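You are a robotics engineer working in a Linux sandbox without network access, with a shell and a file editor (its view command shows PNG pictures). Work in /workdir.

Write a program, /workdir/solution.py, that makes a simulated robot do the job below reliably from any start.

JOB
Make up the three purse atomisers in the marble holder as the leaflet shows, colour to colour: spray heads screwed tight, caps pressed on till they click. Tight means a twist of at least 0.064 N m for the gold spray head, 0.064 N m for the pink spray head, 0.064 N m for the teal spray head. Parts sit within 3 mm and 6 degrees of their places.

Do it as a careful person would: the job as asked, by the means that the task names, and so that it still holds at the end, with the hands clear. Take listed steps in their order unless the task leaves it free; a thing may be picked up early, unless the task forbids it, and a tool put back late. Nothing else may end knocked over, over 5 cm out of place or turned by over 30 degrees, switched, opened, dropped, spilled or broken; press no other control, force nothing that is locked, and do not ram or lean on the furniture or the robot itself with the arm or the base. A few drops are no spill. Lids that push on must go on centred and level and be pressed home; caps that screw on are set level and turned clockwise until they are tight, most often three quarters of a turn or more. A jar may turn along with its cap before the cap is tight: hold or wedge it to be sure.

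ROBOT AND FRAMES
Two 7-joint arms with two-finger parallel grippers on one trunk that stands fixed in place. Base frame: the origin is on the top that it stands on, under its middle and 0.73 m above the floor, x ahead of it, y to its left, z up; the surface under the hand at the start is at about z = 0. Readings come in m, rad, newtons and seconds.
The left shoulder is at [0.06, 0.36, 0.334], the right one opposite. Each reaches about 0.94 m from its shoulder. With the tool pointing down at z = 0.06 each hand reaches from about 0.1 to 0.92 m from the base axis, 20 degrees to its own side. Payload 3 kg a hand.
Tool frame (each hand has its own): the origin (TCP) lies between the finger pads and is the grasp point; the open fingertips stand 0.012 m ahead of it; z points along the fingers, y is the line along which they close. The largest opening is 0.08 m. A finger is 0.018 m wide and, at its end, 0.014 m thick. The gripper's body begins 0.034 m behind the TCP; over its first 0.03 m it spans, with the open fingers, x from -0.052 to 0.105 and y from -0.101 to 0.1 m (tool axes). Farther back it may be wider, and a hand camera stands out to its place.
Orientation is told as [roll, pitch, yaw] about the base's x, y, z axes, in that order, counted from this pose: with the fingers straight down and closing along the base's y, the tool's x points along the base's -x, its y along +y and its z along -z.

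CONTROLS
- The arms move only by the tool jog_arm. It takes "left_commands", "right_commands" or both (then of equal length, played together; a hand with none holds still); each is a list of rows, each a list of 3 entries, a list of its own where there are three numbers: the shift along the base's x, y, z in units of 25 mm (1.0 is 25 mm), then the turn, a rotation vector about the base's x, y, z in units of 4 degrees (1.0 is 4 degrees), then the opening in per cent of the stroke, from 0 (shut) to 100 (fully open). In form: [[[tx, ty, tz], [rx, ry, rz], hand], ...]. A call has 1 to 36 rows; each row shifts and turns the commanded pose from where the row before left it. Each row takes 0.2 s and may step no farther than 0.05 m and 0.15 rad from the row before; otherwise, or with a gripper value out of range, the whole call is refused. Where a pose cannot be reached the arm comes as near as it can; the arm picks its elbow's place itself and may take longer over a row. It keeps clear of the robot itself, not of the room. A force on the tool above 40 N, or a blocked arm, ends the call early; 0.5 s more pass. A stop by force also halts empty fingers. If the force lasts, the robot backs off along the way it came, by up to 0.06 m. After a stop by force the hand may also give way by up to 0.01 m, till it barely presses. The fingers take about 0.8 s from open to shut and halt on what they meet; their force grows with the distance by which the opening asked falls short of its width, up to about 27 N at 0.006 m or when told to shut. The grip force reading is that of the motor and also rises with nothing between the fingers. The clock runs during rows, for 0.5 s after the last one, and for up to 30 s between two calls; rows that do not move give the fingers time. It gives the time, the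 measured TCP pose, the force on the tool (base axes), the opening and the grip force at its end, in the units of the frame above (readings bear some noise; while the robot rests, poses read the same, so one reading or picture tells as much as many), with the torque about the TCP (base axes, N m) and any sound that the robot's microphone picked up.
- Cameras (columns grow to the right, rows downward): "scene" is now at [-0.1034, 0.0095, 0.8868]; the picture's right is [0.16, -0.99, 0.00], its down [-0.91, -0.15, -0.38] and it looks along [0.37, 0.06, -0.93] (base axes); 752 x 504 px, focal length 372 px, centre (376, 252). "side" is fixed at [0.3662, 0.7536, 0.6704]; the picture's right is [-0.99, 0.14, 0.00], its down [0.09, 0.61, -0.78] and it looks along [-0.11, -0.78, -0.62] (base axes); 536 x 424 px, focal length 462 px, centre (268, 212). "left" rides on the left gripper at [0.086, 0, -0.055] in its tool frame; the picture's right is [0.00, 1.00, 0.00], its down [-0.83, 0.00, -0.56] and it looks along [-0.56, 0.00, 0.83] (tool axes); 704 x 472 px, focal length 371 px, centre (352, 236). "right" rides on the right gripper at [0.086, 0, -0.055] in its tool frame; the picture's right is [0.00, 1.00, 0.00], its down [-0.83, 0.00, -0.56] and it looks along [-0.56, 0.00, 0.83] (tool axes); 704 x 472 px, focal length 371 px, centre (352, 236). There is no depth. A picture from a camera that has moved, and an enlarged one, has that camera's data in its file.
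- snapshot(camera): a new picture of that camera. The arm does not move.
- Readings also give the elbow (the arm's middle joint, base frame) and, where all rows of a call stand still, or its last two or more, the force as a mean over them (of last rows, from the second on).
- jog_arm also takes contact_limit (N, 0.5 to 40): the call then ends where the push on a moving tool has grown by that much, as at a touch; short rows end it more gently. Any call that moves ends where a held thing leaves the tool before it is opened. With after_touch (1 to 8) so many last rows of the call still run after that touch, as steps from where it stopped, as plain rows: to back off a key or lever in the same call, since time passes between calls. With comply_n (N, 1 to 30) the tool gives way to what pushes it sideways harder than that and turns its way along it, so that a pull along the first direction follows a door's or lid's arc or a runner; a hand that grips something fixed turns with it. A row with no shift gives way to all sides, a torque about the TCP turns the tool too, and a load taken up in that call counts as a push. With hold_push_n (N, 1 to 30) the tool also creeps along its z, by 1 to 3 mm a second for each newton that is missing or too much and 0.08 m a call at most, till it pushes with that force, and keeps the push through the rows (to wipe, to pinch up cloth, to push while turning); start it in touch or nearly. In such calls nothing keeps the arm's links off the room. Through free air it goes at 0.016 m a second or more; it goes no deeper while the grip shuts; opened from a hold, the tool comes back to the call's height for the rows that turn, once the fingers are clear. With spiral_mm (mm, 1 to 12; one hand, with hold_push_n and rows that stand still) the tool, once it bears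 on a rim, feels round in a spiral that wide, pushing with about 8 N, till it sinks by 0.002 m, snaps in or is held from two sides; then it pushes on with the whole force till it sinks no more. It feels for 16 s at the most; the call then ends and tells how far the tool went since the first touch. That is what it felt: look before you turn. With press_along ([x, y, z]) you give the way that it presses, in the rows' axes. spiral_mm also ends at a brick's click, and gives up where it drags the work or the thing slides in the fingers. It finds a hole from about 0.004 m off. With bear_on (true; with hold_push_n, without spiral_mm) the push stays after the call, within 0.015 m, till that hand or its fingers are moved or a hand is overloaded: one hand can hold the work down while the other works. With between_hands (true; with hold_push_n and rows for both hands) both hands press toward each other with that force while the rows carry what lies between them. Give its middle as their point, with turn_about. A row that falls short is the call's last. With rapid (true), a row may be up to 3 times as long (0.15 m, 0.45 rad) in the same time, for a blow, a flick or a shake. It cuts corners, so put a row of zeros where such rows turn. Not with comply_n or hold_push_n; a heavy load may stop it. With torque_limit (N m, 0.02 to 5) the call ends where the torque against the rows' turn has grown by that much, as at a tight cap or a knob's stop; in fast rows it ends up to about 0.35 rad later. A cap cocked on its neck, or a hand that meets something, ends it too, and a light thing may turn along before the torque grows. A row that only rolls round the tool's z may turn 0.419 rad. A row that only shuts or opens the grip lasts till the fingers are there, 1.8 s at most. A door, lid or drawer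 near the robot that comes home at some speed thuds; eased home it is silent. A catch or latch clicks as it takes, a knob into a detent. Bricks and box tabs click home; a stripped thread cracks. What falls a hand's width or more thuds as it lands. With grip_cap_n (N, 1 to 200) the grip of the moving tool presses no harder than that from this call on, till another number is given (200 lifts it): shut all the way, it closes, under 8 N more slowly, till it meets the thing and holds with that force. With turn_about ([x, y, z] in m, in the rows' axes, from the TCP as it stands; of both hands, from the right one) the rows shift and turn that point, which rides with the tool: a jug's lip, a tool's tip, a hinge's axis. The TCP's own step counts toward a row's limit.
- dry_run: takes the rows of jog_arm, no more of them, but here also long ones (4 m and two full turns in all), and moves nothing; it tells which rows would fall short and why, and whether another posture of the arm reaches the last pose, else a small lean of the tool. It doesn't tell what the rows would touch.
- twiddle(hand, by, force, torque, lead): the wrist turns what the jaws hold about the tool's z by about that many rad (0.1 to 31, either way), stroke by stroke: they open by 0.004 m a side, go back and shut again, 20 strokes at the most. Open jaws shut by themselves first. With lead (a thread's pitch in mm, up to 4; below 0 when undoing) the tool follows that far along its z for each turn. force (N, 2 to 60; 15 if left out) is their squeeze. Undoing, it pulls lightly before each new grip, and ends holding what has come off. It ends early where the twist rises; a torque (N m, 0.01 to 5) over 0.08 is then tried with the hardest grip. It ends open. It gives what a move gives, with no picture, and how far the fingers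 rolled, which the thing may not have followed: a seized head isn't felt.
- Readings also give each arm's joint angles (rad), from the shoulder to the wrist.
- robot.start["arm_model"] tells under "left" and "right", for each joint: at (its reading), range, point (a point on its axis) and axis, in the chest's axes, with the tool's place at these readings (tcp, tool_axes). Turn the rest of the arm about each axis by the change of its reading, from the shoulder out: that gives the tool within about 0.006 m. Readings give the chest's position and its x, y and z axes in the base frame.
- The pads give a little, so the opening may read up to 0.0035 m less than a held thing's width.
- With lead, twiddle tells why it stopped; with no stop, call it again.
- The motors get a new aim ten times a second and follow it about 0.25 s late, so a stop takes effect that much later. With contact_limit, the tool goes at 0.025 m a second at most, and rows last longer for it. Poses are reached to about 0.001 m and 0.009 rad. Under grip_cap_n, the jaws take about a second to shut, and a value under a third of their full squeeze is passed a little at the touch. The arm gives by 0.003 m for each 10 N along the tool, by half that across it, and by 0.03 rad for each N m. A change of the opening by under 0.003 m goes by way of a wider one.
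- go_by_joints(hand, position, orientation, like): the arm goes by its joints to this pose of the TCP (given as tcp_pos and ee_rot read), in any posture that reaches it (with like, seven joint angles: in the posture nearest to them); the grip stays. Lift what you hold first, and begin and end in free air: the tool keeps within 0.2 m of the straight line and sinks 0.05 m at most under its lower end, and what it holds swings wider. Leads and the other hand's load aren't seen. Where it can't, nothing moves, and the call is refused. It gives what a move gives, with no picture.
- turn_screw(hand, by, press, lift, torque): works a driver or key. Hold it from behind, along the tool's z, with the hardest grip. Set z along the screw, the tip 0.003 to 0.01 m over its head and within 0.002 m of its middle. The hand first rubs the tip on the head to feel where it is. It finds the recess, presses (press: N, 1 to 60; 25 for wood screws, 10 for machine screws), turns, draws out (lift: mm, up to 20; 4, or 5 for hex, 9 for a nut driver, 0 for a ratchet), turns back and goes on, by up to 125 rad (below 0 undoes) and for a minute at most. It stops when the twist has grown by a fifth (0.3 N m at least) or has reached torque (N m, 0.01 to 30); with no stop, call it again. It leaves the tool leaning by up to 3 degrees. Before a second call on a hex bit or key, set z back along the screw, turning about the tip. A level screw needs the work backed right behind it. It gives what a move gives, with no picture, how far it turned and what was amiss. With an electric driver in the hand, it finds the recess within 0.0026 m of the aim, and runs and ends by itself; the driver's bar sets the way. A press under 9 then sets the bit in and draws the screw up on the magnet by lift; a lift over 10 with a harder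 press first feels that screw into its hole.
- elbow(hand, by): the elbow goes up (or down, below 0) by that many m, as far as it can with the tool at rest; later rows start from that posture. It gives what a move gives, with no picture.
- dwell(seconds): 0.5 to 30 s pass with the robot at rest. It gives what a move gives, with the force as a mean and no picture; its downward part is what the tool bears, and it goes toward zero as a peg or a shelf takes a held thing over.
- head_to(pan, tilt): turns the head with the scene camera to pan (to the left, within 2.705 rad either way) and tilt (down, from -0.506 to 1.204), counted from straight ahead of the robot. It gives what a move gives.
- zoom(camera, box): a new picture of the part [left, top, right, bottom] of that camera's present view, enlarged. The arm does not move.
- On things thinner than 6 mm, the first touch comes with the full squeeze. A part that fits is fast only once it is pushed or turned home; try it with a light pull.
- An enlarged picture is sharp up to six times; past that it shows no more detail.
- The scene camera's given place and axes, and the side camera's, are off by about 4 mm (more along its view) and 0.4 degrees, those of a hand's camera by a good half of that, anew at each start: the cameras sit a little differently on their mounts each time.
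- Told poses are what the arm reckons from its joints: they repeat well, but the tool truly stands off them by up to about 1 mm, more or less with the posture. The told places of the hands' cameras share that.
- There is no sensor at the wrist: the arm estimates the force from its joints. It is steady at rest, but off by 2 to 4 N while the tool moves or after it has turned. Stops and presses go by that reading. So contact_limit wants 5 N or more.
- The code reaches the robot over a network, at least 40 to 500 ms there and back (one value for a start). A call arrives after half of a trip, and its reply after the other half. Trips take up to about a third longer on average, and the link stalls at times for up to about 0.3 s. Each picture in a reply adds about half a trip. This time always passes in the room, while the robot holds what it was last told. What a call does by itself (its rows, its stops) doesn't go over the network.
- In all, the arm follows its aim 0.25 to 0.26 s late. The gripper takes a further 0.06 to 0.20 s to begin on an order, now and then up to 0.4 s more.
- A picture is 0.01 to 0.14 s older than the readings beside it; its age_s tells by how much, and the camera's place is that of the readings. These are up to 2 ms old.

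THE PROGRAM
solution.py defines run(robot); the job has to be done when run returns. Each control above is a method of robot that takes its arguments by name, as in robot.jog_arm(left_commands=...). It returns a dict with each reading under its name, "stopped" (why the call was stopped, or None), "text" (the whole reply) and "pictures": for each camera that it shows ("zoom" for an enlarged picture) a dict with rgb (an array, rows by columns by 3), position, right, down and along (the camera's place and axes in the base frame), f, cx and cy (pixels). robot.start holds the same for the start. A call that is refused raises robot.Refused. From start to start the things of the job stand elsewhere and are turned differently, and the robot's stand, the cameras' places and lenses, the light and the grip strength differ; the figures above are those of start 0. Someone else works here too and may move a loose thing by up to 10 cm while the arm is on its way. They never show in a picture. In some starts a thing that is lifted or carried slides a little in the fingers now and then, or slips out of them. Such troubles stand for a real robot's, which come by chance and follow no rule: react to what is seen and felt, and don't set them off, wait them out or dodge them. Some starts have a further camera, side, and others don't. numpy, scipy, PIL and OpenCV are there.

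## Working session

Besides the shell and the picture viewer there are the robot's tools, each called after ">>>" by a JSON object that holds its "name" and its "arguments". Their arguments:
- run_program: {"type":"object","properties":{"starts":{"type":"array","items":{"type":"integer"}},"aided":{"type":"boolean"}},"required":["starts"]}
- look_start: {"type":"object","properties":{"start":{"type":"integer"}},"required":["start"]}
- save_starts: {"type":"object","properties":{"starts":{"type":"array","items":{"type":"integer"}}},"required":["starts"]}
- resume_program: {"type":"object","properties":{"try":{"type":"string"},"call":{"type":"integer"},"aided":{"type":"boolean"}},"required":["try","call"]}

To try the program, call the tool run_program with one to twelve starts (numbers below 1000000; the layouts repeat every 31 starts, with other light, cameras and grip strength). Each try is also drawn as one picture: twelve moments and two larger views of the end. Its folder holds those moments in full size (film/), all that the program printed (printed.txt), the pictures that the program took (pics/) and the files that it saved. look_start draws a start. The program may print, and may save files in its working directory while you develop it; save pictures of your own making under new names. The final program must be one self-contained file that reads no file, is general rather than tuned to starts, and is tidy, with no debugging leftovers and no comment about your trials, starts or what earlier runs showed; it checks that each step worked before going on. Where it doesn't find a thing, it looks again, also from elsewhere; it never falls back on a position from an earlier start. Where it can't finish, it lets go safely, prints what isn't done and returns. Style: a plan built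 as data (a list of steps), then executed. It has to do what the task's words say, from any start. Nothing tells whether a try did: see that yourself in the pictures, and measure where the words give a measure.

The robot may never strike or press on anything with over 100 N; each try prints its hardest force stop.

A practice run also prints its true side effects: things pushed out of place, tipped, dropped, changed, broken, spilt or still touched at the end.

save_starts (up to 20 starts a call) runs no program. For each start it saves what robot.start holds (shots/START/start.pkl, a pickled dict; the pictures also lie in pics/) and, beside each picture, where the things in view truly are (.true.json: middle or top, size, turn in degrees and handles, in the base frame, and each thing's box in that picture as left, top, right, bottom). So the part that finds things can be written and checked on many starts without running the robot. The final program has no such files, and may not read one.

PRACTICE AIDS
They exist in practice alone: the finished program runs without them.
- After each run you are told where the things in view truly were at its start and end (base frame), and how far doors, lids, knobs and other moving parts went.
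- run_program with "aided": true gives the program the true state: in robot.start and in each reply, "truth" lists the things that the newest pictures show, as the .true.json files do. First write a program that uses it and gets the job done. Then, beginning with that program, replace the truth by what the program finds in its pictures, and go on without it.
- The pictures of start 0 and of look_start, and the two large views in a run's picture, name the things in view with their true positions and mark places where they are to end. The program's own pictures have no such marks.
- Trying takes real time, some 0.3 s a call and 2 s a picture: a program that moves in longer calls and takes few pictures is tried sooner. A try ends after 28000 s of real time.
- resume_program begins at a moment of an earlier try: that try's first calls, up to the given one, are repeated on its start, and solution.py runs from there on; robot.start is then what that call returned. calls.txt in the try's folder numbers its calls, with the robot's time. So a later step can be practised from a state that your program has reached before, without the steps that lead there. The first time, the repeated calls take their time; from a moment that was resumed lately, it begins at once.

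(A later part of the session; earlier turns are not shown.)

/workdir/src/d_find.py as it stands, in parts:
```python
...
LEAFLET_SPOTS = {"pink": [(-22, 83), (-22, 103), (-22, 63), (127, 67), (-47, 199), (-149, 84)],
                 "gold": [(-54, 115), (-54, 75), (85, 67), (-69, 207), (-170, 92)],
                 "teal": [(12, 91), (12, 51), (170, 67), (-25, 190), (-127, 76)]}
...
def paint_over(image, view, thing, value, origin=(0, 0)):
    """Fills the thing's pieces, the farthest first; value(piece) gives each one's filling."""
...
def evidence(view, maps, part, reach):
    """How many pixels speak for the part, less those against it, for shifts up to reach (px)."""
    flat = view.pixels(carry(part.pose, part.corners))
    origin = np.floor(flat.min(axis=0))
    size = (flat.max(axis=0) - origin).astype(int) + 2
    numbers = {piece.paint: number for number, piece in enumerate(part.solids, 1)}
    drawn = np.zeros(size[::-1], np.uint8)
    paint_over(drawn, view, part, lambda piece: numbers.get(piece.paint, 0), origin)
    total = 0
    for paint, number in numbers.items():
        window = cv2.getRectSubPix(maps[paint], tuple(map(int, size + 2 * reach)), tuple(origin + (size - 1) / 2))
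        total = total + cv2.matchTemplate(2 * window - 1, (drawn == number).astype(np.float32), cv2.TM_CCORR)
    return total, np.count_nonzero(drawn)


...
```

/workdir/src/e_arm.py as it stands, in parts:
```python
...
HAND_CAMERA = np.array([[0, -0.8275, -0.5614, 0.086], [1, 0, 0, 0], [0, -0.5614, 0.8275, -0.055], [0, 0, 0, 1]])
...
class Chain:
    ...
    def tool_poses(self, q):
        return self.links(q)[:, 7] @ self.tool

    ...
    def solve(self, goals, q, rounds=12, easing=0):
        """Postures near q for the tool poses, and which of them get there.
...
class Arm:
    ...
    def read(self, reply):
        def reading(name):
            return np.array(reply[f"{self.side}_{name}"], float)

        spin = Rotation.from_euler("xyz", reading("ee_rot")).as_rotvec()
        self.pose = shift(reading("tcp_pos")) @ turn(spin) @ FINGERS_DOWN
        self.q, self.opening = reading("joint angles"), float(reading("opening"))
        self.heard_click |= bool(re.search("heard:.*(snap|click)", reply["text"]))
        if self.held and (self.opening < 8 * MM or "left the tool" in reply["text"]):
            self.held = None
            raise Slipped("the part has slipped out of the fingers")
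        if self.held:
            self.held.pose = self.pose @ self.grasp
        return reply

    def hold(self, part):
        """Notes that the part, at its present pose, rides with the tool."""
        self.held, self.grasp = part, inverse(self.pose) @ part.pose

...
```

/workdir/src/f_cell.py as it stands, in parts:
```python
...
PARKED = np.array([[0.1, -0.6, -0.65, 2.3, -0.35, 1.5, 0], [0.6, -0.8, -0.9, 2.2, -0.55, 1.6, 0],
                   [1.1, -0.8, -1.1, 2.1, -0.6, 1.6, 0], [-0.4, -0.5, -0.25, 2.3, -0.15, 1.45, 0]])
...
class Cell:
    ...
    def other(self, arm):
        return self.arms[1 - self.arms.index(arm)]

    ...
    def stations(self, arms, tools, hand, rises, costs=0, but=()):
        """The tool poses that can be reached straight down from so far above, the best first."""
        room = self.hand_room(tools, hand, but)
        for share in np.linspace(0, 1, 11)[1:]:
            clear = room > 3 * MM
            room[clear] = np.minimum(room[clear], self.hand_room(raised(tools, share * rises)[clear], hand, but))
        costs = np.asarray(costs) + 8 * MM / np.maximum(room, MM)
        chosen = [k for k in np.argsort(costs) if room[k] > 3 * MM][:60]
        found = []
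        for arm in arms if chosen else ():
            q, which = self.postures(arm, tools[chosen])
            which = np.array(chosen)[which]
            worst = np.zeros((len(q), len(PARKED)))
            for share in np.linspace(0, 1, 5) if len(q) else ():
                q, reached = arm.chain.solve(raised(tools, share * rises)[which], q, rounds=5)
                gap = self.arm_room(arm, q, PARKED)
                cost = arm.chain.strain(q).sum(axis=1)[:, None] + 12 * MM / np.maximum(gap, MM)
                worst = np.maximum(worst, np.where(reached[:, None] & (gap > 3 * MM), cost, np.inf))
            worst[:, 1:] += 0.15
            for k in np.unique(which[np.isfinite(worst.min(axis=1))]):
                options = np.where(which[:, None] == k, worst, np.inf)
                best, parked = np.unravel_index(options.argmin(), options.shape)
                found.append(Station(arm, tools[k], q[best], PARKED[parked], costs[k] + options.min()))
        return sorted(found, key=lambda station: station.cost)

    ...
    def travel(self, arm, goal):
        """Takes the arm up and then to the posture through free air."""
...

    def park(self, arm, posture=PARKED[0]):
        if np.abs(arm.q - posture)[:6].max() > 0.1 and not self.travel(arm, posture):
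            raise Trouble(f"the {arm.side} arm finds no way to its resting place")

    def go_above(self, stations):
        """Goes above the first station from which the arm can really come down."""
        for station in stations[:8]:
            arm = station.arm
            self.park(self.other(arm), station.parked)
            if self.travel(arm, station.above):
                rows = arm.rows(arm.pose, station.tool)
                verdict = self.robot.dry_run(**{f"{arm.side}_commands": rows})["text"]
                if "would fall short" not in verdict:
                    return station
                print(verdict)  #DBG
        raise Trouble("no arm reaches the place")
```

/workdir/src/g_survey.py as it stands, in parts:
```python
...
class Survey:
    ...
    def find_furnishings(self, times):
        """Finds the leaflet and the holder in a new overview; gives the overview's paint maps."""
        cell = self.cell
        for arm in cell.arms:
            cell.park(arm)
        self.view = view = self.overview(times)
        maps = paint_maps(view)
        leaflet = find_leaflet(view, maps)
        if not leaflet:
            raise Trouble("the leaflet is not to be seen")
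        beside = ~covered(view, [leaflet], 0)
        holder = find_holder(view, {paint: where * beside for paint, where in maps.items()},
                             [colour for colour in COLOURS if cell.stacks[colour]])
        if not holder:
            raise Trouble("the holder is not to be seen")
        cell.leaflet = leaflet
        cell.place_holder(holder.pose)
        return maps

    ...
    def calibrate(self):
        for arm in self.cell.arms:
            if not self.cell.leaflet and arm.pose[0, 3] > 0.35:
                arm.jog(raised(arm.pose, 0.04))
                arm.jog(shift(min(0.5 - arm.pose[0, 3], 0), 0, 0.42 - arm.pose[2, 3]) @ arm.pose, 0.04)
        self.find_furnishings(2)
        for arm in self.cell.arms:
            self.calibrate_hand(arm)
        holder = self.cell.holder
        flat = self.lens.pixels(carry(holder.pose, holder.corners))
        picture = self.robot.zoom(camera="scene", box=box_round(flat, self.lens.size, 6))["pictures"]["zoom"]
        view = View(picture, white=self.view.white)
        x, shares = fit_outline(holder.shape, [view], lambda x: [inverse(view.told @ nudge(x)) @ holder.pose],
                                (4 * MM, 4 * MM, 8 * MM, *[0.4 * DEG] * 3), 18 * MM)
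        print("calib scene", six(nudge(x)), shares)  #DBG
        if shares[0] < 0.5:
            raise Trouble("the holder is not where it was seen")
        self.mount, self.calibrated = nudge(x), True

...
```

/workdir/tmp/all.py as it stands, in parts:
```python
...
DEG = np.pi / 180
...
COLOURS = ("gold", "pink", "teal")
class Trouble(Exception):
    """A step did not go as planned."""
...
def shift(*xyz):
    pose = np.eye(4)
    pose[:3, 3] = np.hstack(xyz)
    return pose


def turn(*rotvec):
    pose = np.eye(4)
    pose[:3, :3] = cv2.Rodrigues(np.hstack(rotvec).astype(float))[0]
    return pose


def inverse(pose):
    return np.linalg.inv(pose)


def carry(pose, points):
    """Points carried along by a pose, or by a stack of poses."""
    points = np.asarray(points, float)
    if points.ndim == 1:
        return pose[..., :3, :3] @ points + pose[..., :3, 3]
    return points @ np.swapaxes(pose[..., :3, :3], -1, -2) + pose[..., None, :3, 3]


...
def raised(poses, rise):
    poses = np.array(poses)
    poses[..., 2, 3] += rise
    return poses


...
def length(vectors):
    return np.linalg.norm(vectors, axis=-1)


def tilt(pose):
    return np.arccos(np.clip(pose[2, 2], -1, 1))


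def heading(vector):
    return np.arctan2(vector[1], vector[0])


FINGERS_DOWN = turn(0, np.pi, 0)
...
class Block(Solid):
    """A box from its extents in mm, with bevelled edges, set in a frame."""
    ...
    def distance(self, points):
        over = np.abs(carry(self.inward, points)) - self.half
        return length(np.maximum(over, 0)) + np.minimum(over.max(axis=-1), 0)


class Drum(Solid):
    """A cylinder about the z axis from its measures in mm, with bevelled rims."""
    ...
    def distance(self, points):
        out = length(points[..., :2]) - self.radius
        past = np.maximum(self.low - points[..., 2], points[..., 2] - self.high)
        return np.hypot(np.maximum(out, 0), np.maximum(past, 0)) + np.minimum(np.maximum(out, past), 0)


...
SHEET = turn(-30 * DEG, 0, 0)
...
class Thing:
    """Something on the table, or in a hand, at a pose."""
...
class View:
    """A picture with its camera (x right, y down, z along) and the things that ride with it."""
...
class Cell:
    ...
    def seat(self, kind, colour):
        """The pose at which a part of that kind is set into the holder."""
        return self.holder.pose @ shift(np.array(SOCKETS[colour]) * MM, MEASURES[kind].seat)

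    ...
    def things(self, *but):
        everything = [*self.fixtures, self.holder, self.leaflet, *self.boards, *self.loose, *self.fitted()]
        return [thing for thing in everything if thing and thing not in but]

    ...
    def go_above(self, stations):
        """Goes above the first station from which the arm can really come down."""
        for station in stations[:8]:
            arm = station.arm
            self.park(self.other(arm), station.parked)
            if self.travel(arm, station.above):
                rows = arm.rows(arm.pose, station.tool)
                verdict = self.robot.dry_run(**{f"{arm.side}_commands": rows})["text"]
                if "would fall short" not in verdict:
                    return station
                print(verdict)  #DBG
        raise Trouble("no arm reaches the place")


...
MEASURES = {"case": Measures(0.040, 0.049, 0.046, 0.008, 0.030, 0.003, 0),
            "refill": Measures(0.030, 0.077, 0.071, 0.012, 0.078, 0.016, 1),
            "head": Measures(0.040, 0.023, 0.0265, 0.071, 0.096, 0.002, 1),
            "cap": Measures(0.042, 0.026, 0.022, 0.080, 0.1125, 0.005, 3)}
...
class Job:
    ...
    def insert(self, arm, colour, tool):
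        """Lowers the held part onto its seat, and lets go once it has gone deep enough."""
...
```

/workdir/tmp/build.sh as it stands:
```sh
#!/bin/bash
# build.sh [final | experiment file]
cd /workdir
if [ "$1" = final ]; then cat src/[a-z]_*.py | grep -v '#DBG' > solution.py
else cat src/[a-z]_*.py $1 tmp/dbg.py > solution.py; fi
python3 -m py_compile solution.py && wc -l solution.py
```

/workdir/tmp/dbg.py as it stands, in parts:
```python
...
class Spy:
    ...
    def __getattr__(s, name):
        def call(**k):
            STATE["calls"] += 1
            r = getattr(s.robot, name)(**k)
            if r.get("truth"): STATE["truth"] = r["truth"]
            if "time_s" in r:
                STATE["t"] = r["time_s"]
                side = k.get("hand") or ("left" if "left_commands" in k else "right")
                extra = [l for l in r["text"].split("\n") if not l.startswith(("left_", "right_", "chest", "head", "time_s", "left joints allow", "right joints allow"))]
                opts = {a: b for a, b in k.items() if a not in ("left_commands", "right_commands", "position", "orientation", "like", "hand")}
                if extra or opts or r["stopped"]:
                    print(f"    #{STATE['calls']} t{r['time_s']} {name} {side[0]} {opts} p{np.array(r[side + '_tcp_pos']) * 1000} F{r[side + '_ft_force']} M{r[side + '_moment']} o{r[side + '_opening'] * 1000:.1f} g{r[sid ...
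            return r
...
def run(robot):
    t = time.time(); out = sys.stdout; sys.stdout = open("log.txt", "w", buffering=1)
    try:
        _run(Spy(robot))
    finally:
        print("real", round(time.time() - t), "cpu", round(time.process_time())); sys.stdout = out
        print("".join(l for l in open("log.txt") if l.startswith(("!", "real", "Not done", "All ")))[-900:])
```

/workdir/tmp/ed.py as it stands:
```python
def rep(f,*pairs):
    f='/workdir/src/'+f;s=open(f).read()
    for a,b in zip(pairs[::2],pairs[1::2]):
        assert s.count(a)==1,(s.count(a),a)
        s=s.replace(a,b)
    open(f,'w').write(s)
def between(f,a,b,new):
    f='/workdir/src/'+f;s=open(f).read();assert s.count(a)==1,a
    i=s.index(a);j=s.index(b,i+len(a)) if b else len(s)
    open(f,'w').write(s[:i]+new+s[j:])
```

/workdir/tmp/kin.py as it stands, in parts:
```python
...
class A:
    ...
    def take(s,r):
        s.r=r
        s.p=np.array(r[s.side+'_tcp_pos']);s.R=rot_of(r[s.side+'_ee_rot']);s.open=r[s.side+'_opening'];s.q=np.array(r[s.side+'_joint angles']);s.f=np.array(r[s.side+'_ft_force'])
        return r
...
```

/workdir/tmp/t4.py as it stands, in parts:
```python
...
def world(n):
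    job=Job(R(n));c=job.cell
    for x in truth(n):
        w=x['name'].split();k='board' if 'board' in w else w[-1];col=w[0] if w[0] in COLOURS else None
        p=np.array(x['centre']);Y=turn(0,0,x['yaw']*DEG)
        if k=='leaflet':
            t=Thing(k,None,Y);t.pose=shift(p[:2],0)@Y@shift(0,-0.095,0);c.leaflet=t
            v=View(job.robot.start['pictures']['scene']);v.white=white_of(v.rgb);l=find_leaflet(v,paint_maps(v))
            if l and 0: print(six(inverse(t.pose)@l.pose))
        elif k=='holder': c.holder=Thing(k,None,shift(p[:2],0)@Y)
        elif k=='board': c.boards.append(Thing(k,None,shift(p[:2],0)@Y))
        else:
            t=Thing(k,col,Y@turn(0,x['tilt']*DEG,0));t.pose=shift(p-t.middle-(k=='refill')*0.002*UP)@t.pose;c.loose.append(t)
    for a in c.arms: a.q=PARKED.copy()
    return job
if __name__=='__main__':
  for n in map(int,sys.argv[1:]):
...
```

```bash
cd /workdir && python3 - <<'E'
import sys; sys.path.insert(0,'tmp')
from ed import *
rep('d_find.py','enumerate(part.solids, 1)}','enumerate(part.solids, 1) if piece.paint}')
E
cat > tmp/fake.py <<'E'
# kinematic stand-in for the robot: python3 fake.py layout [drop probability] [seed]
import os,sys
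os.makedirs('/tmp/fk',exist_ok=True)
from t4 import *
import lib
RGB={'gold':(200,160,50),'pink':(210,90,120),'teal':(20,130,130),None:(190,190,190),'amber':(170,115,25),'wood':(190,165,135),'silver':(235,235,235),'black':(30,30,30),'hollow':(45,45,45)}
class Fake:
    class Refused(Exception): pass
    def __init__(s,n,drop=0,seed=0):
        s.w=world(n).cell;s.start=dict(s.w.robot.start);s.drop=drop;s.rng=np.random.default_rng(seed)
        s.A={a.side:a for a in s.w.arms};s.parts=s.w.loose;s.tw=0
        for a in s.w.arms: a.read(s.start);a.pose=a.chain.tool_poses(a.q[None])[0]
        for p in s.parts:
            lo=carry(p.pose,p.corners)[:,2].min()
            if lo<0.002:p.pose=raised(p.pose,-lo)
    def reply(s,text='',stopped=None):
        r=dict(text=text,stopped=stopped,time_s=0)
        for k,a in s.A.items():
            r.update({k+'_tcp_pos':a.pose[:3,3],k+'_ee_rot':Rotation.from_matrix((a.pose@FINGERS_DOWN)[:3,:3]).as_euler('xyz'),k+'_joint angles':a.q,k+'_opening':a.opening,k+'_ft_force':0,k+'_moment':0,k+'_finger_force':0})
        r['truth']=[dict(name=f'{p.colour or ""} {p.kind}',centre=p.middle,tilt=round(tilt(p.pose)/DEG),yaw=heading(p.pose[:,0])/DEG) for p in s.parts+[s.w.holder]]
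        return r
    def put(s,a,q):
        a.q=q;a.pose=a.chain.tool_poses(q[None])[0]
        if a.held:a.held.pose=a.pose@a.grasp
    def floor(s,p):
        if tilt(p.pose)<.1:
            for c in COLOURS:
                if length((s.w.seat(p.kind,c)-p.pose)[:2,3])<.003: return p.pose[2,3]-MEASURES[p.kind].seat
        return carry(p.pose,p.corners)[:,2].min()
    def rest(s,p,t=None,yaw=None,at=None):
        T={'case':(0,90,180),'refill':(0,90),'head':(0,101),'cap':(0,90,180)}[p.kind];at=p.middle if at is None else at
        if t is None:t=min(T,key=lambda t:abs(t-tilt(p.pose)/DEG));yaw=heading(p.pose[:,2] if t%180 else p.pose[:,0])
        p.pose=turn(0,0,yaw)@turn(0,t*DEG,0);p.pose=shift((at-p.middle)[:2],-carry(p.pose,p.corners)[:,2].min())@p.pose
    def go_by_joints(s,hand,like,**k):
        a=s.A[hand]
        if a.held and s.rng.random()<s.drop:
            s.put(a,a.q+s.rng.random()*(np.array(like)-a.q));p=a.held;a.held=None;a.opening=0;m=p.middle
            for _ in range(999):
                s.rest(p,s.rng.choice({'case':(90,),'refill':(90,),'head':(101,),'cap':(90,90,180)}[p.kind]),s.rng.random()*6.3,m+s.rng.normal(0,.04,3))
                if min(t.distance(np.vstack([carry(p.pose,p.corners),p.middle])).min() for t in s.w.things(p))>0:break
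            print('! DROP',p.kind,p.middle,tilt(p.pose)/DEG)
            return s.reply('left the tool','left the tool')
        s.put(a,np.array(like));return s.reply()
    def jog_arm(s,left_commands=None,right_commands=None,dry=False,**k):
        a=s.A['left' if left_commands else 'right'];rows=left_commands or right_commands;assert len(rows)<=36;T=a.pose.copy();text='';q=a.q
        for t,r,h in rows:
            assert length(t)*.025<=.05 and length(r)*4*DEG<=.15
            T[:3,:3]=(turn(np.array(r)*4*DEG)@T)[:3,:3];T[:3,3]+=np.array(t)*.025
            q,ok=a.chain.solve(T[None],q[None]);q=q[0]
            if dry: text+='' if ok[0] else 'would fall short';continue
            if not ok[0]:print('! FAKE falls short')
            s.put(a,q)
            if a.held and t[2]<0 and s.floor(a.held)<0:
                s.put(a,a.chain.solve(raised(T,-s.floor(a.held))[None],q[None])[0][0]);return s.reply('heard: snap'*(s.rng.random()<.7),'force')
            if h==0 and not a.held and a.opening>0:
                p=min(s.parts,key=lambda p:p.distance(carry(a.pose,[[0,0,.008]]))[0]);a.opening=0
                if p.distance(carry(a.pose,[[0,0,.008]]))[0]<0:a.hold(p);a.opening=.02
            elif h>0:
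                a.opening=h*.0008
                if a.held and carry(a.held.pose,a.held.corners)[:,2].min()<.004:s.rest(a.held)
                elif a.held:a.held.pose=raised(a.held.pose,-s.floor(a.held))
                a.held=None
        return s.reply(text)
    def dry_run(s,**k): return dict(text=s.jog_arm(dry=True,**k)['text'])
    def dwell(s,**k): return s.reply()
    def twiddle(s,hand,by,**k):
        p=min([p for p in s.parts if p.kind=='head'],key=lambda p:length(p.middle-s.A[hand].pose[:3,3]))
        d=min(by,max(0,(p.pose[2,3]-.068)/.002*6.28));p.pose=raised(p.pose,-d/6.28*.002)
        return s.reply(f'fingers rolled: {d:.3f}\n'+'stopped: the twist at the wrist rose to the torque asked for'*(d<by))
    def snapshot(s,camera): return dict(pictures={camera:s.zoom(camera,None)['pictures']['zoom']})
    def zoom(s,camera,box):
        P=dict(s.start['pictures'][camera]);H,W=P['rgb'].shape[:2]
        if camera!='scene':P.update(zip(("right","down","along","position"),(s.A[camera].pose@HAND_CAMERA)[:3].T))
        if box:z=W/(box[2]-box[0]);P.update(f=P['f']*z,cx=(P['cx']-box[0])*z,cy=(P['cy']-box[1])*z)
        Q=dict(P,f=P['f']*2,cx=P['cx']*2,cy=P['cy']*2);im=np.full((2*H,2*W,3),140,np.uint8);v=View(Q);w=s.w
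        spots=[Thing('x',None,w.leaflet.pose,[Block(c,(x-7,x+7),(-5,-4),(z-9,z+9),frame=SHEET)]) for c,L in LEAFLET_SPOTS.items() for x,z in L]
        for t in [w.leaflet,*spots,*w.boards,w.holder,*sorted(s.parts,key=lambda p:-length(p.middle-v.pose[:3,3]))]:
            if t.kind=='refill' and abs(t.pose[2,3]-.012)<.002:t=Thing('x',None,t.pose,[Drum('amber',8.35,66,70.5),t.shape[1]])
            paint_over(im,v,t,lambda p:RGB[p.paint])
            if t.kind=='cap' and carry(inverse(t.pose),v.pose[:3,3])[2]<0:paint_over(im,v,Thing('x',None,t.pose,[Drum('hollow',8,-.1,0)]),lambda p:tuple(c//2 for c in RGB[t.colour]))
        P['rgb']=cv2.resize(im,(W,H),interpolation=cv2.INTER_AREA);return dict(pictures={'zoom':P})
if __name__=='__main__':
    exec(open('/workdir/tmp/dbg.py').read(),lib.__dict__);n=int(sys.argv[1]);d=f'/tmp/fk/{n}';os.system(f'rm -rf {d}');os.makedirs(d);os.chdir(d)
    if 'SHOW' not in os.environ: lib.show=lambda *a:0
    print('layout',n);lib.run(Fake(n,*map(eval,sys.argv[2:])))
E
cd tmp; export OMP_NUM_THREADS=1 OPENBLAS_NUM_THREADS=1; (python3 fake.py 2 2>&1 | tail -12 > a.txt & python3 fake.py 0 2>&1 | tail -12 >b.txt; wait); cat a.txt b.txt
```

```text
    return step.action(self, *step.arguments)
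           ~~~~~~~~~~~^^^^^^^^^^^^^^^^^^^^^^^
  File "/workdir/tmp/all.py", line 1493, in screw
    text = arm.read(self.robot.twiddle(hand=arm.side, by=TWIST_STROKE, force=20,
                    ~~~~~~~~~~~~~~~~~~^^^^^^^^^^^^^^^^^^^^^^^^^^^^^^^^^^^^^^^^^^
                                       torque=TWIST, lead=PITCH_MM))["text"]
                                       ^^^^^^^^^^^^^^^^^^^^^^^^^^^^
  File "<string>", line 38, in call
  File "/workdir/tmp/fake.py", line 69, in twiddle
    return s.reply(f'fingers rolled: {d:.3f}\n'+'stopped: the twist at the wrist rose to the torque asked for'*(d<by))
                                                ~~~~~~~~~~~~~~~~~~~~~~~~~~~~~~~~~~~~~~~~~~~~~~~~~~~~~~~~~~~~~~^^~~~~~
TypeError: can't multiply sequence by non-int of type 'numpy.bool'
Not done: press the teal cap till it clicks (an earlier step failed).
! 97 clear the hands there is no room to set the refill down
! 97 clear the hands the left arm finds no way to its resting place
! 97 clear the hands there is no room to set the refill down
! 97 clear the hands the left arm finds no way to its resting place
! 97 clear the hands there is no room to set the refill down
! 97 clear the hands the left arm finds no way to its resting place
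! 97 clear the hands there is no room to set the refill down
! 97 clear the hands the left arm finds no way to its resting place
Not done: clear the hands (the left arm finds no way to its resting place).
real 39 cpu 39
```

```bash
cd /workdir/tmp; sed -i "s/'\*(d<by)/'*int(d<by)/" fake.py; grep -n -m12 '^!' /tmp/fk/0/log.txt; grep -B12 -m1 '^!' /tmp/fk/0/log.txt | cut -c1-150; grep '^!' /tmp/fk/2/log.txt
```

```text
133:! 97 fit the refill of the gold atomiser the left arm finds no way to its resting place
134:! 97 fit the refill of the gold atomiser the left arm finds no way to its resting place
135:! 97 fit the refill of the gold atomiser there is no room to set the refill down
136:! 97 fit the refill of the gold atomiser the left arm finds no way to its resting place
137:! 97 fit the refill of the gold atomiser there is no room to set the refill down
138:! 97 fit the refill of the gold atomiser the left arm finds no way to its resting place
139:! 97 fit the refill of the gold atomiser there is no room to set the refill down
140:! 97 fit the refill of the gold atomiser the left arm finds no way to its resting place
142:! 97 fit the refill of the pink atomiser there is no room to set the refill down
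143:! 97 fit the refill of the pink atomiser the left arm finds no way to its resting place
144:! 97 fit the refill of the pink atomiser there is no room to set the refill down
145:! 97 fit the refill of the pink atomiser the left arm finds no way to its resting place
    #88 t0 jog_arm r {} p[282.14  93.69 100.23] F0 M0 o40.0 g0 ['']
seat [1.0] [0.   0.05 0.16 0.01 0.19 0.02]
   teal case at [282.2  93.6  43.2] tilt 0.2 | err [ 0.2 -0.2  0.2] true tilt 0 dyaw -0.0
== fit the refill of the gold atomiser 89
    #90 t0 go_by_joints l {} p[392.29 597.3  426.83] F0 M0 o80.0 g0 ['']
    #91 t0 jog_arm r {} p[282.14  93.69 122.01] F0 M0 o40.0 g0 ['']
    #92 t0 go_by_joints r {} p[185.44 311.29 122.01] F0 M0 o40.0 g0 ['']
take right [ -0.   0.  80.   0. 180.   0.] 0.9845360824742269
   None refill at [187.2 313.   42.3] tilt 0.2 | err [0.2 0.  0.3] true tilt 0 yaw -90.0
    #95 t0 jog_arm r {} p[187.28 313.07 117.01] F0 M0 o30.0 g0 ['']
    #96 t0 jog_arm r {'contact_limit': 8} p[187.28 313.07  80.32] F0 M0 o30.0 g0 ['']
    #97 t0 jog_arm r {'grip_cap_n': 18} p[187.28 313.07  80.32] F0 M0 o20.0 g0 ['']
! 97 fit the refill of the gold atomiser the left arm finds no way to its resting place
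```

```bash
cd /workdir && python3 - <<'E'
import sys; sys.path.insert(0,'tmp')
from ed import *
between('f_cell.py','    def park(self','    def go_above','''    def park(self, arm, posture=PARKED[0]):
        """Takes the arm to a resting posture; if need be, the other arm makes way first."""
        if np.abs(arm.q - posture)[:6].max() < 0.15 or self.travel(arm, posture):
            return
        if not (self.travel(self.other(arm), PARKED[0]) and self.travel(arm, posture)):
            raise Trouble(f"the {arm.side} arm finds no way to its resting place")

    def park_both(self, posture=PARKED[0]):
        for arm in sorted(self.arms, key=lambda arm: abs(arm.pose[1, 3])):
            self.park(arm, posture)

''')
rep('f_cell.py','            worst[:, 1:] += 0.15\n','            worst += 0.2 * (np.abs(PARKED[:, 0] - self.other(arm).q[0]) > 0.2) + 0.05 * np.abs(PARKED[:, 0])\n')
rep('g_survey.py','''        for arm in cell.arms:
            cell.park(arm)
''','''        cell.park_both()
''','''        for arm in cell.arms:
            cell.park(arm, PARKED[1])
''','''        cell.park_both(PARKED[1])
''')
rep('i_job.py','''        for arm in self.cell.arms:
            self.cell.park(arm)
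''','''        self.cell.park_both()
''')
E
cat > tmp/fk.sh <<'E'
#!/bin/bash
# fk.sh "drop seed" layouts...
cd /workdir/tmp; export OMP_NUM_THREADS=1 OPENBLAS_NUM_THREADS=1; A=$1; shift
printf '%s\n' "$@" | xargs -P2 -I{} sh -c "python3 fake.py {} $A > /tmp/fk_{}.txt 2>&1"
for n in "$@"; do echo "--- $n"; grep -E '^(!|real|Not done|All )' /tmp/fk/$n/log.txt | grep -v -e 'earlier step' -e 'pressing' | cut -c1-130 | uniq | head -${MAX:-9}; grep -A99 Traceback /tmp/fk_$n.txt | tail -7; done
E
chmod +x tmp/fk.sh; tmp/fk.sh 0 0 1 2 11 19 20 21 22
```

```text
--- 0
! moving gold head
! 290 fit the cap of the gold atomiser no arm reaches the place
! 316 fit the cap of the gold atomiser no arm reaches the place
! 341 fit the cap of the gold atomiser no arm reaches the place
! 366 fit the cap of the gold atomiser no arm reaches the place
! 391 fit the cap of the gold atomiser no arm reaches the place
! 416 fit the cap of the gold atomiser no arm reaches the place
! 441 fit the cap of the gold atomiser no arm reaches the place
! 466 fit the cap of the gold atomiser no arm reaches the place
--- 1
! moving pink cap
All three atomisers are made up.
real 41 cpu 40
--- 2
All three atomisers are made up.
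real 33 cpu 32
--- 11
! FAKE falls short
! 295 fit the cap of the teal atomiser no grip is found on the cap
! 303 fit the cap of the teal atomiser no grip is found on the cap
! 309 fit the cap of the teal atomiser no grip is found on the cap
! 315 fit the cap of the teal atomiser no grip is found on the cap
! 321 fit the cap of the teal atomiser no grip is found on the cap
! 327 fit the cap of the teal atomiser no grip is found on the cap
! 333 fit the cap of the teal atomiser no grip is found on the cap
! 339 fit the cap of the teal atomiser no grip is found on the cap
--- 19
! FAKE falls short
! 144 fit the head of the gold atomiser no grip is found on the head
! 150 fit the head of the gold atomiser no grip is found on the head
! 154 fit the head of the gold atomiser no grip is found on the head
! 158 fit the head of the gold atomiser no grip is found on the head
! 162 fit the head of the gold atomiser no grip is found on the head
! 166 fit the head of the gold atomiser no grip is found on the head
! 170 fit the head of the gold atomiser no grip is found on the head
! 174 fit the head of the gold atomiser no grip is found on the head
--- 20
! moving gold case
All three atomisers are made up.
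real 42 cpu 42
--- 21
! moving gold head
All three atomisers are made up.
real 38 cpu 38
--- 22
! 39 fit the case of the gold atomiser the holder is not where it was seen
! 51 fit the case of the gold atomiser the holder is not where it was seen
! 103 fit the case of the teal atomiser no grip is found on the case
! 109 fit the case of the teal atomiser no grip is found on the case
! 113 fit the case of the teal atomiser no grip is found on the case
! 117 fit the case of the teal atomiser no grip is found on the case
! 121 fit the case of the teal atomiser no grip is found on the case
! 125 fit the case of the teal atomiser no grip is found on the case
! 129 fit the case of the teal atomiser no grip is found on the case
```

```bash
cd /workdir && tmp/build.sh
```

```text
1649 solution.py
```

>>> {"name": "run_program", "arguments": {"starts": [2,3,6,9], "aided": true}}

```text
start 2: the program ran to its end; ended at 769 s after 409 calls; force stops 0; side effects: none; picture: runs/012_start2/film.png
truly, at the start (base frame, m): marble holder middle [0.363, -0.018, 0.015], turned -1.0 degrees; gold atomiser case middle [0.179, 0.305, 0.035], turned 81.0 degrees; perfume refill middle [0.243, 0.31, 0.046], turned -82.0 degrees; pink atomiser case middle [0.183, 0.194, 0.035], turned -128.0 degrees; perfume refill middle [0.25, 0.254, 0.046], turned -82.0 degrees; teal atomiser case middle [0.439, 0.217, 0.035], turned 113.0 degrees; perfume refill middle [0.258, 0.199, 0.046], turned -82.0 degrees; gold spray head middle [0.204, -0.122, 0.022], turned -4.0 degrees; gold atomiser cap middle [0.198, -0.056, 0.019], turned 173.0 degrees; pink spray head middle [0.303, -0.371, 0.022], turned 110.0 degrees; pink atomiser cap middle [0.445, -0.268, 0.019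], turned 85.0 degrees; teal spray head middle [0.374, -0.117, 0.022], turned 115.0 degrees; teal atomiser cap middle [0.431, -0.138, 0.019], turned -150.0 degrees; purse spray leaflet middle [0.606, -0.015, 0.133], turned -92.0 degrees; cap board middle [0.31, -0.235, 0.006], turned -90.0 degrees; refill board middle [0.29, 0.26, 0.008], turned -82.0 degrees
truly, at the end (base frame, m): marble holder middle [0.363, -0.018, 0.015], turned -1.0 degrees; gold atomiser case middle [0.179, 0.305, 0.035], turned 81.0 degrees; perfume refill middle [0.243, 0.31, 0.046], turned -82.0 degrees; pink atomiser case middle [0.364, -0.01, 0.043], turned 179.0 degrees; perfume refill middle [0.364, -0.009, 0.054], turned 26.0 degrees; teal atomiser case middle [0.425, -0.011, 0.043], turned -91.0 degrees; perfume refill middle [0.425, -0.011, 0.054], turned -148.0 degrees; gold spray head middle [0.204, -0.122, 0.022], turned -4.0 degrees; gold atomiser cap middle [0.198, -0.056, 0.019], turned 173.0 degrees; pink spray head middle [0.364, -0.01, 0.09], turned 33.0 degrees; pink atomiser cap middle [0.364, -0.01, 0.099], turned 77.0 degrees; teal spray head middle [0.425, -0.011, 0.09], turned -22.0 degrees; teal atomiser cap middle [0.425, -0.011, 0.099], turned -167.0 degrees
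the case of the gold atomiser no arm reaches the place
! 91 fit the case of the gold atomiser no arm reaches the place
! 110 fit the case of the gold atomiser no arm reaches the place
! 127 fit the case of the gold atomiser no arm reaches the place
! 145 fit the case of the gold atomiser no arm reaches the place
! 162 fit the case of the gold atomiser no arm reaches the place
Not done: fit the case of the gold atomiser (no arm reaches the place).
Not done: fit the refill of the gold atomiser (an earlier step failed).
! 232 fit the refill of the pink atomiser the refill does not come to rest over its seat
Not done: fit the head of the gold atomiser (an earlier step failed).
Not done: screw the gold head tight (an earlier step failed).
Not done: fit the cap of the gold atomiser (an earlier step failed).
Not done: press the gold cap till it clicks (an earlier step failed).
real 1118 cpu 91

start 3: the program ran to its end; ended at 626 s after 319 calls; force stops 0; side effects: none; picture: runs/012_start3/film.png
truly, at the start (base frame, m): marble holder middle [0.256, 0.037, 0.015], turned -92.0 degrees; gold atomiser case middle [0.137, 0.228, 0.035], turned -178.0 degrees; perfume refill middle [0.231, 0.329, 0.046], turned -90.0 degrees; pink atomiser case middle [0.398, -0.069, 0.035], turned 73.0 degrees; perfume refill middle [0.231, 0.273, 0.046], turned -90.0 degrees; teal atomiser case middle [0.377, 0.149, 0.035], turned 62.0 degrees; perfume refill middle [0.232, 0.217, 0.046], turned -90.0 degrees; gold spray head middle [0.148, 0.012, 0.022], turned 60.0 degrees; gold atomiser cap middle [0.341, 0.067, 0.019], turned -75.0 degrees; pink spray head middle [0.125, -0.24, 0.022], turned 174.0 degrees; pink atomiser cap middle [0.258, -0.329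, 0.019], turned 74.0 degrees; teal spray head middle [0.401, -0.128, 0.022], turned 106.0 degrees; teal atomiser cap middle [0.133, -0.099, 0.019], turned 87.0 degrees; purse spray leaflet middle [0.549, -0.054, 0.133], turned -94.0 degrees; refill board middle [0.271, 0.273, 0.008], turned -90.0 degrees
truly, at the end (base frame, m): marble holder middle [0.256, 0.037, 0.015], turned -92.0 degrees; gold atomiser case middle [0.137, 0.228, 0.035], turned -178.0 degrees; perfume refill middle [0.231, 0.329, 0.046], turned -90.0 degrees; pink atomiser case middle [0.264, 0.038, 0.043], turned -91.0 degrees; perfume refill middle [0.26, -0.026, 0.054], turned -122.0 degrees; teal atomiser case middle [0.261, -0.025, 0.043], turned -2.0 degrees; perfume refill middle [0.232, 0.217, 0.046], turned -90.0 degrees; gold spray head middle [0.148, 0.012, 0.022], turned 60.0 degrees; gold atomiser cap middle [0.341, 0.067, 0.019], turned -75.0 degrees; pink spray head middle [0.125, -0.24, 0.022], turned 174.0 degrees; pink atomiser cap middle [0.258, -0.329, 0.019], turned 74.0 degrees; teal spray head middle [0.261, -0.025, 0.09], turned -171.0 degrees; teal atomiser cap middle [0.261, -0.025, 0.099], turned -141.0 degrees
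t the refill of the pink atomiser there is no room to set the refill down
! 241 fit the refill of the pink atomiser the refill does not come to rest over its seat
Not done: fit the refill of the pink atomiser (the refill does not come to rest over its seat).
! 241 fit the refill of the teal atomiser there is no room to set the refill down
Not done: fit the head of the gold atomiser (an earlier step failed).
Not done: screw the gold head tight (an earlier step failed).
Not done: fit the head of the pink atomiser (an earlier step failed).
Not done: screw the pink head tight (an earlier step failed).
Not done: fit the cap of the gold atomiser (an earlier step failed).
Not done: press the gold cap till it clicks (an earlier step failed).
Not done: fit the cap of the pink atomiser (an earlier step failed).
Not done: press the pink cap till it clicks (an earlier step failed).
real 961 cpu 104

start 6: the program ran to its end; ended at 692 s after 439 calls; force stops 0; side effects: none; picture: runs/012_start6/film.png
truly, at the start (base frame, m): marble holder middle [0.343, -0.005, 0.015], turned -96.0 degrees; gold atomiser case middle [0.428, 0.311, 0.035], turned -151.0 degrees; perfume refill middle [0.244, 0.257, 0.046], turned -87.0 degrees; pink atomiser case middle [0.429, -0.043, 0.035], turned 100.0 degrees; perfume refill middle [0.247, 0.202, 0.046], turned -87.0 degrees; teal atomiser case middle [0.45, 0.181, 0.035], turned -23.0 degrees; perfume refill middle [0.25, 0.146, 0.046], turned -87.0 degrees; gold spray head middle [0.142, -0.246, 0.022], turned 101.0 degrees; gold atomiser cap middle [0.188, -0.048, 0.019], turned -117.0 degrees; pink spray head middle [0.238, 0.078, 0.022], turned -4.0 degrees; pink atomiser cap middle [0.458, -0.263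, 0.019], turned 16.0 degrees; teal spray head middle [0.182, -0.151, 0.022], turned 77.0 degrees; teal atomiser cap middle [0.388, -0.397, 0.019], turned -84.0 degrees; purse spray leaflet middle [0.605, -0.064, 0.133], turned -90.0 degrees; refill board middle [0.287, 0.204, 0.008], turned -87.0 degrees; cap board middle [0.31, -0.235, 0.006], turned -90.0 degrees
truly, at the end (base frame, m): marble holder middle [0.343, -0.005, 0.015], turned -96.0 degrees; gold atomiser case middle [0.357, 0.056, 0.043], turned -96.0 degrees; perfume refill middle [0.244, 0.257, 0.046], turned -87.0 degrees; pink atomiser case middle [0.351, -0.006, 0.043], turned 174.0 degrees; perfume refill middle [0.346, -0.068, 0.054], turned -80.0 degrees; teal atomiser case middle [0.345, -0.068, 0.043], turned -96.0 degrees; perfume refill middle [0.356, 0.055, 0.054], turned -89.0 degrees; gold spray head middle [0.142, -0.246, 0.022], turned 101.0 degrees; gold atomiser cap middle [0.188, -0.048, 0.019], turned -117.0 degrees; pink spray head middle [0.238, 0.078, 0.022], turned -4.0 degrees; pink atomiser cap middle [0.458, -0.263, 0.019], turned 16.0 degrees; teal spray head middle [0.345, -0.068, 0.09], turned -21.0 degrees; teal atomiser cap middle [0.345, -0.068, 0.099], turned -75.0 degrees
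hes the place
! 316 fit the head of the gold atomiser no arm reaches the place
! 333 fit the head of the gold atomiser no arm reaches the place
! 350 fit the head of the gold atomiser no arm reaches the place
! 367 fit the head of the gold atomiser no arm reaches the place
! 384 fit the head of the gold atomiser no arm reaches the place
Not done: fit the head of the gold atomiser (no arm reaches the place).
Not done: screw the gold head tight (an earlier step failed).
Not done: fit the head of the pink atomiser (an earlier step failed).
Not done: screw the pink head tight (an earlier step failed).
Not done: fit the cap of the gold atomiser (an earlier step failed).
Not done: press the gold cap till it clicks (an earlier step failed).
Not done: fit the cap of the pink atomiser (an earlier step failed).
Not done: press the pink cap till it clicks (an earlier step failed).
real 1068 cpu 74

start 9: the program ran to its end; ended at 475 s after 669 calls; force stops 0; side effects: pa head gold is still touched; picture: runs/012_start9/film.png
truly, at the start (base frame, m): marble holder middle [0.364, -0.013, 0.015], turned -94.0 degrees; gold atomiser case middle [0.132, 0.001, 0.035], turned -52.0 degrees; perfume refill middle [0.243, 0.262, 0.046], turned -84.0 degrees; pink atomiser case middle [0.183, -0.107, 0.035], turned 79.0 degrees; perfume refill middle [0.248, 0.206, 0.046], turned -84.0 degrees; teal atomiser case middle [0.148, 0.234, 0.035], turned 179.0 degrees; perfume refill middle [0.253, 0.15, 0.046], turned -84.0 degrees; gold spray head middle [0.305, -0.414, 0.022], turned -59.0 degrees; gold atomiser cap middle [0.368, -0.349, 0.019], turned 20.0 degrees; pink spray head middle [0.247, 0.035, 0.022], turned 47.0 degrees; pink atomiser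 cap middle [0.274, -0.106, 0.019], turned -41.0 degrees; teal spray head middle [0.226, -0.384, 0.022], turned 52.0 degrees; teal atomiser cap middle [0.515, -0.225, 0.015], turned -149.0 degrees; purse spray leaflet middle [0.56, 0.035, 0.133], turned -88.0 degrees; cap board middle [0.259, -0.235, 0.006], turned -90.0 degrees
truly, at the end (base frame, m): marble holder middle [0.364, -0.013, 0.015], turned -94.0 degrees; gold atomiser case middle [0.376, 0.048, 0.043], turned 176.0 degrees; perfume refill middle [0.243, 0.262, 0.046], turned -84.0 degrees; pink atomiser case middle [0.372, -0.014, 0.043], turned 86.0 degrees; perfume refill middle [0.371, -0.015, 0.054], turned -101.0 degrees; teal atomiser case middle [0.148, 0.234, 0.035], turned 179.0 degrees; perfume refill middle [0.376, 0.049, 0.054], turned -74.0 degrees; gold spray head middle [0.452, -0.282, 0.141], turned -93.0 degrees; gold atomiser cap middle [0.368, -0.349, 0.019], turned 20.0 degrees; pink spray head middle [0.247, 0.035, 0.022], turned 47.0 degrees; pink atomiser cap middle [0.274, -0.106, 0.019], turned -41.0 degrees; teal spray head middle [0.226, -0.384, 0.022], turned 52.0 degrees; teal atomiser cap middle [0.515, -0.225, 0.015], turned -149.0 degrees; cap board middle [0.259, -0.235, 0.006], turned -90.0 degrees; purse spray leaflet middle [0.56, 0.035, 0.133], turned -88.0 degrees
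 press the gold cap till it clicks (an earlier step failed).
Not done: fit the cap of the pink atomiser (an earlier step failed).
Not done: press the pink cap till it clicks (an earlier step failed).
Not done: fit the cap of the teal atomiser (an earlier step failed).
Not done: press the teal cap till it clicks (an earlier step failed).
! 569 clear the hands no arm reaches the place
! 576 clear the hands the right arm finds no way to its resting place
! 600 clear the hands no arm reaches the place
! 607 clear the hands the right arm finds no way to its resting place
! 631 clear the hands no arm reaches the place
! 638 clear the hands the right arm finds no way to its resting place
! 662 clear the hands no arm reaches the place
! 669 clear the hands the right arm finds no way to its resting place
Not done: clear the hands (the right arm finds no way to its resting place).
real 825 cpu 84
```

```bash
cd /workdir; for s in 2 3 6 9; do echo "--- $s"; grep -E '^!' runs/012_start$s/log.txt | cut -d' ' -f3- | uniq -c | head -8; grep -E '^refused' runs/012_start$s/log.txt | sed 's/.*\] //' | cut -c1-250| sort | uniq -c; grep -m2 -B1 -E '^refused' runs/012_start$s/log.txt | cut -c1-150;  grep -m1 'would fall' runs/012_start$s/log.txt | cut -c1-400; done
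```

```text
--- 2
      8 fit the case of the gold atomiser no arm reaches the place
      1 fit the refill of the pink atomiser the refill does not come to rest over its seat
right hand would fall short: row 2, 3, 4 (row 2: the arm would meet the robot's body; short by 0.008 m and 0.0 rad; no clear posture reaches the last pose from here; it does with the tool turned by [-0.14, 0.209, 0.07] rad about the base axes)
--- 3
      8 fit the case of the gold atomiser no arm reaches the place
      2 fit the refill of the pink atomiser the refill does not come to rest over its seat
      1 fit the refill of the pink atomiser there is no room to set the refill down
      1 fit the refill of the pink atomiser the refill does not come to rest over its seat
      1 fit the refill of the pink atomiser there is no room to set the refill down
      1 fit the refill of the pink atomiser the refill does not come to rest over its seat
      1 fit the refill of the pink atomiser there is no room to set the refill down
      1 fit the refill of the pink atomiser the refill does not come to rest over its seat
right hand would fall short: row 1, 2, 3 (row 1: the arm would meet the robot's body; short by 0.008 m and 0.0 rad; no clear posture reaches the last pose from here; it does with the tool turned by [-0.017, 0.262, 0.0] rad about the base axes)
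--- 6
      1 refill pink 64.7
      2 fit the refill of the pink atomiser the refill does not come to rest over its seat
      1 fit the refill of the pink atomiser there is no room to set the refill down
      1 fit the refill of the pink atomiser the refill does not come to rest over its seat
      1 fit the refill of the pink atomiser there is no room to set the refill down
      1 fit the refill of the pink atomiser the refill does not come to rest over its seat
      1 fit the refill of the pink atomiser there is no room to set the refill down
      1 fit the refill of the pink atomiser the refill does not come to rest over its seat
left hand would fall short: row 2, 3, 4, 5 (row 2: the arm would meet the robot's body; short by 0.021 m and 0.0 rad; no clear posture reaches the last pose from here; it does with the tool turned by [-0.506, -0.14, 0.0] rad about the base axes)
--- 9
      1 case gold 20.2
      1 case pink 19.2
      8 fit the case of the teal atomiser the fingers met something beside the case
      2 fit the refill of the pink atomiser the refill does not come to rest over its seat
      1 fit the refill of the pink atomiser there is no room to set the refill down
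      1 fit the head of the gold atomiser no arm reaches the place
      1 fit the head of the gold atomiser the right arm finds no way to its resting place
      1 fit the head of the gold atomiser no arm reaches the place
    360 it found no way there; nothing moved
posture off [ 1.17  0.17 -1.21  2.62 -1.93 -0.22 -2.12] [ 1.12  0.16 -1.16  2.62 -1.94 -0.2  -2.11]
refused right [ 1.02  0.1  -0.73  2.56 -1.19  0.12 -1.91] [ 1.12  0.16 -1.16  2.62 -1.94 -0.2  -2.11] it found no way there; nothing moved
refused right [ 1.01 -0.09 -0.69  2.59 -1.01  0.27 -2.13] [ 1.12  0.16 -1.16  2.62 -1.94 -0.2  -2.11] it found no way there; nothing moved
```

```bash
cd /workdir; grep -B22 -m1 'does not come' runs/012_start3/log.txt | cut -c1-150; echo; grep -B17 -m1 'stuck' runs/012_start9/log.txt | cut -c1-170;echo; grep -B3 -m1 'met something' runs/012_start9/log.txt | cut -c1-500
```

```text
    #140 t268.0 jog_arm r {'grip_cap_n': 18} p[231.9 273.4  84.3] F[0.6, 0.0, -0.1] M[-0.03, 0.07, 0.04] o16.1 g17.1 
    #144 t274.7 jog_arm r {'contact_limit': 8} p[264.1  37.  175.9] F[0.9, -1.7, -0.4] M[0.09, 0.09, -0.02] o16.1 g16.5 
held 0.85 0 0 [ 0.99 -2.4   1.46 -1.32  0.16 -0.01]
base [0.8581081081081081]
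   None refill at [265.1  35.6 138.8] tilt 1.4 | err [ 1.1 -0.4  0.8] true tilt 1 yaw -77.0
   pink case at [263.6  37.8  42.9] tilt 0.0 | err [-0.4 -0.2 -0.1] true tilt 0 dyaw 0.1
change 15.34 miss [ 0.06 -0.05 -0.18 -0.1  -0.12  0.29]
held 0.76 0 0 [ 0.96 -3.85 -1.4  -4.11 -0.97 -0.01]
base [0.8838709677419355]
   None refill at [264.1  37.  122.6] tilt 4.1 | err [ 1.1 -1.  -0.4] true tilt 1 yaw -77.0
   pink case at [263.5  37.8  42.9] tilt 0.0 | err [-0.5 -0.2 -0.1] true tilt 0 dyaw 0.3
change 4.15 miss [-0.74  0.29  0.15 -0.28 -0.09 -0.03]
held 0.88 0 -12 [-1.03  3.82  1.52  3.97  1.1   0.02]
base [0.8238993710691824]
   None refill at [262.2  39.1 125.3] tilt 4.2 | err [ 1.2 -0.9  1.3] true tilt 5 yaw -77.0
   pink case at [263.7  37.8  42.9] tilt 0.0 | err [-0.3 -0.2 -0.1] true tilt 0 dyaw 0.4
change 5.21 miss [ 0.24 -0.13  0.59 -0.03 -0.02  0.07]
held 0.78 0 0 [ 0.96 -3.54 -1.39 -3.82 -1.08 -0.03]
base [0.86]
   None refill at [264.3  37.  121.8] tilt 3.9 | err [ 1.3 -1.  -1.2] true tilt 1 yaw -76.0
   pink case at [263.7  37.6  42.9] tilt 0.0 | err [-0.3 -0.4 -0.1] true tilt 0 dyaw 0.7
change 4.2 miss [-0.61  0.58  0.95 -0.37 -0.12 -0.04]
! 160 fit the refill of the pink atomiser the refill does not come to rest over its seat

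take right [ -0.   0.  52.   0. 180.   0.] 0.828125
   gold case at [131.5   1.8  34.8] tilt 0.2 | err [-0.5  0.8 -0.2] true tilt 0 dyaw -0.5
    #34 t60.9 jog_arm r {'contact_limit': 8} p[132.7   2.1  51.9] F[0.4, -0.4, 0.6] M[0.0, 0.03, 0.06] o40.0 g0.0 
    #35 t62.1 jog_arm r {'grip_cap_n': 200} p[132.7   2.1  51.9] F[0.4, -0.2, 0.6] M[-0.04, 0.01, 0.05] o27.7 g24.7 
    #39 t71.7 jog_arm r {'contact_limit': 8} p[375.9  47.8 100.8] F[0.0, 0.6, 0.3] M[0.04, 0.03, 0.1] o27.7 g25.5 
held 0.89 0 0 [ 0.74 -0.74 -0.84  0.04 -1.43  0.12]
base [1.0]
   gold case at [375.7  49.1  82.8] tilt 1.3 | err [-0.3  1.1 -1.2] true tilt 0 dyaw 0.4
   None holder at [363.6 -12.4  15. ] tilt 0.0 | err [-0.4  0.6  0. ] true tilt 0 dyaw 0.2
change 13.79 miss [-0.23 -0.66  0.5   0.04 -0.21  0.18]
held 0.89 0 0 [ 0.03 -0.05  0.09 -0.04  0.09  0.09]
base [0.99609375]
   gold case at [376.4  49.1  68.6] tilt 0.3 | err [-0.6  1.1 -1.4] true tilt 1 dyaw 0.1
   None holder at [363.7 -12.2  15. ] tilt 0.0 | err [-0.3  0.8 -0. ] true tilt 0 dyaw 0.2
change 0.77 miss [-0.4   0.6   0.59 -0.01 -0.28  0.1 ]
    #48 t79.7 jog_arm r {'contact_limit': 7} p[375.6  47.6  80.5] F[-0.7, -1.3, 1.1] M[0.04, 0.12, 0.03] o27.7 g25.3 ["stopped in row 5 (right hand): the force on the too
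short 20.2
! stuck case gold 20.2

take right [ -0.   0.  52.   0. 180.   0.] 0.8134715025906736
   teal case at [147.8 235.2  34.5] tilt 0.2 | err [-0.2  1.2 -0.5] true tilt 0 dyaw -0.5
    #90 t137.7 jog_arm r {'contact_limit': 8} p[148.  235.7 106.9] F[-0.6, 0.2, 0.6] M[0.03, 0.09, 0.08] o39.7 g0.0 ["right hand out of reach, approached as far as the arm can: row 3 (row 3: the arm would meet the robot's body; short by 0.004 m and 0.0 rad)"]
! 90 fit the case of the teal atomiser the fingers met something beside the case
```

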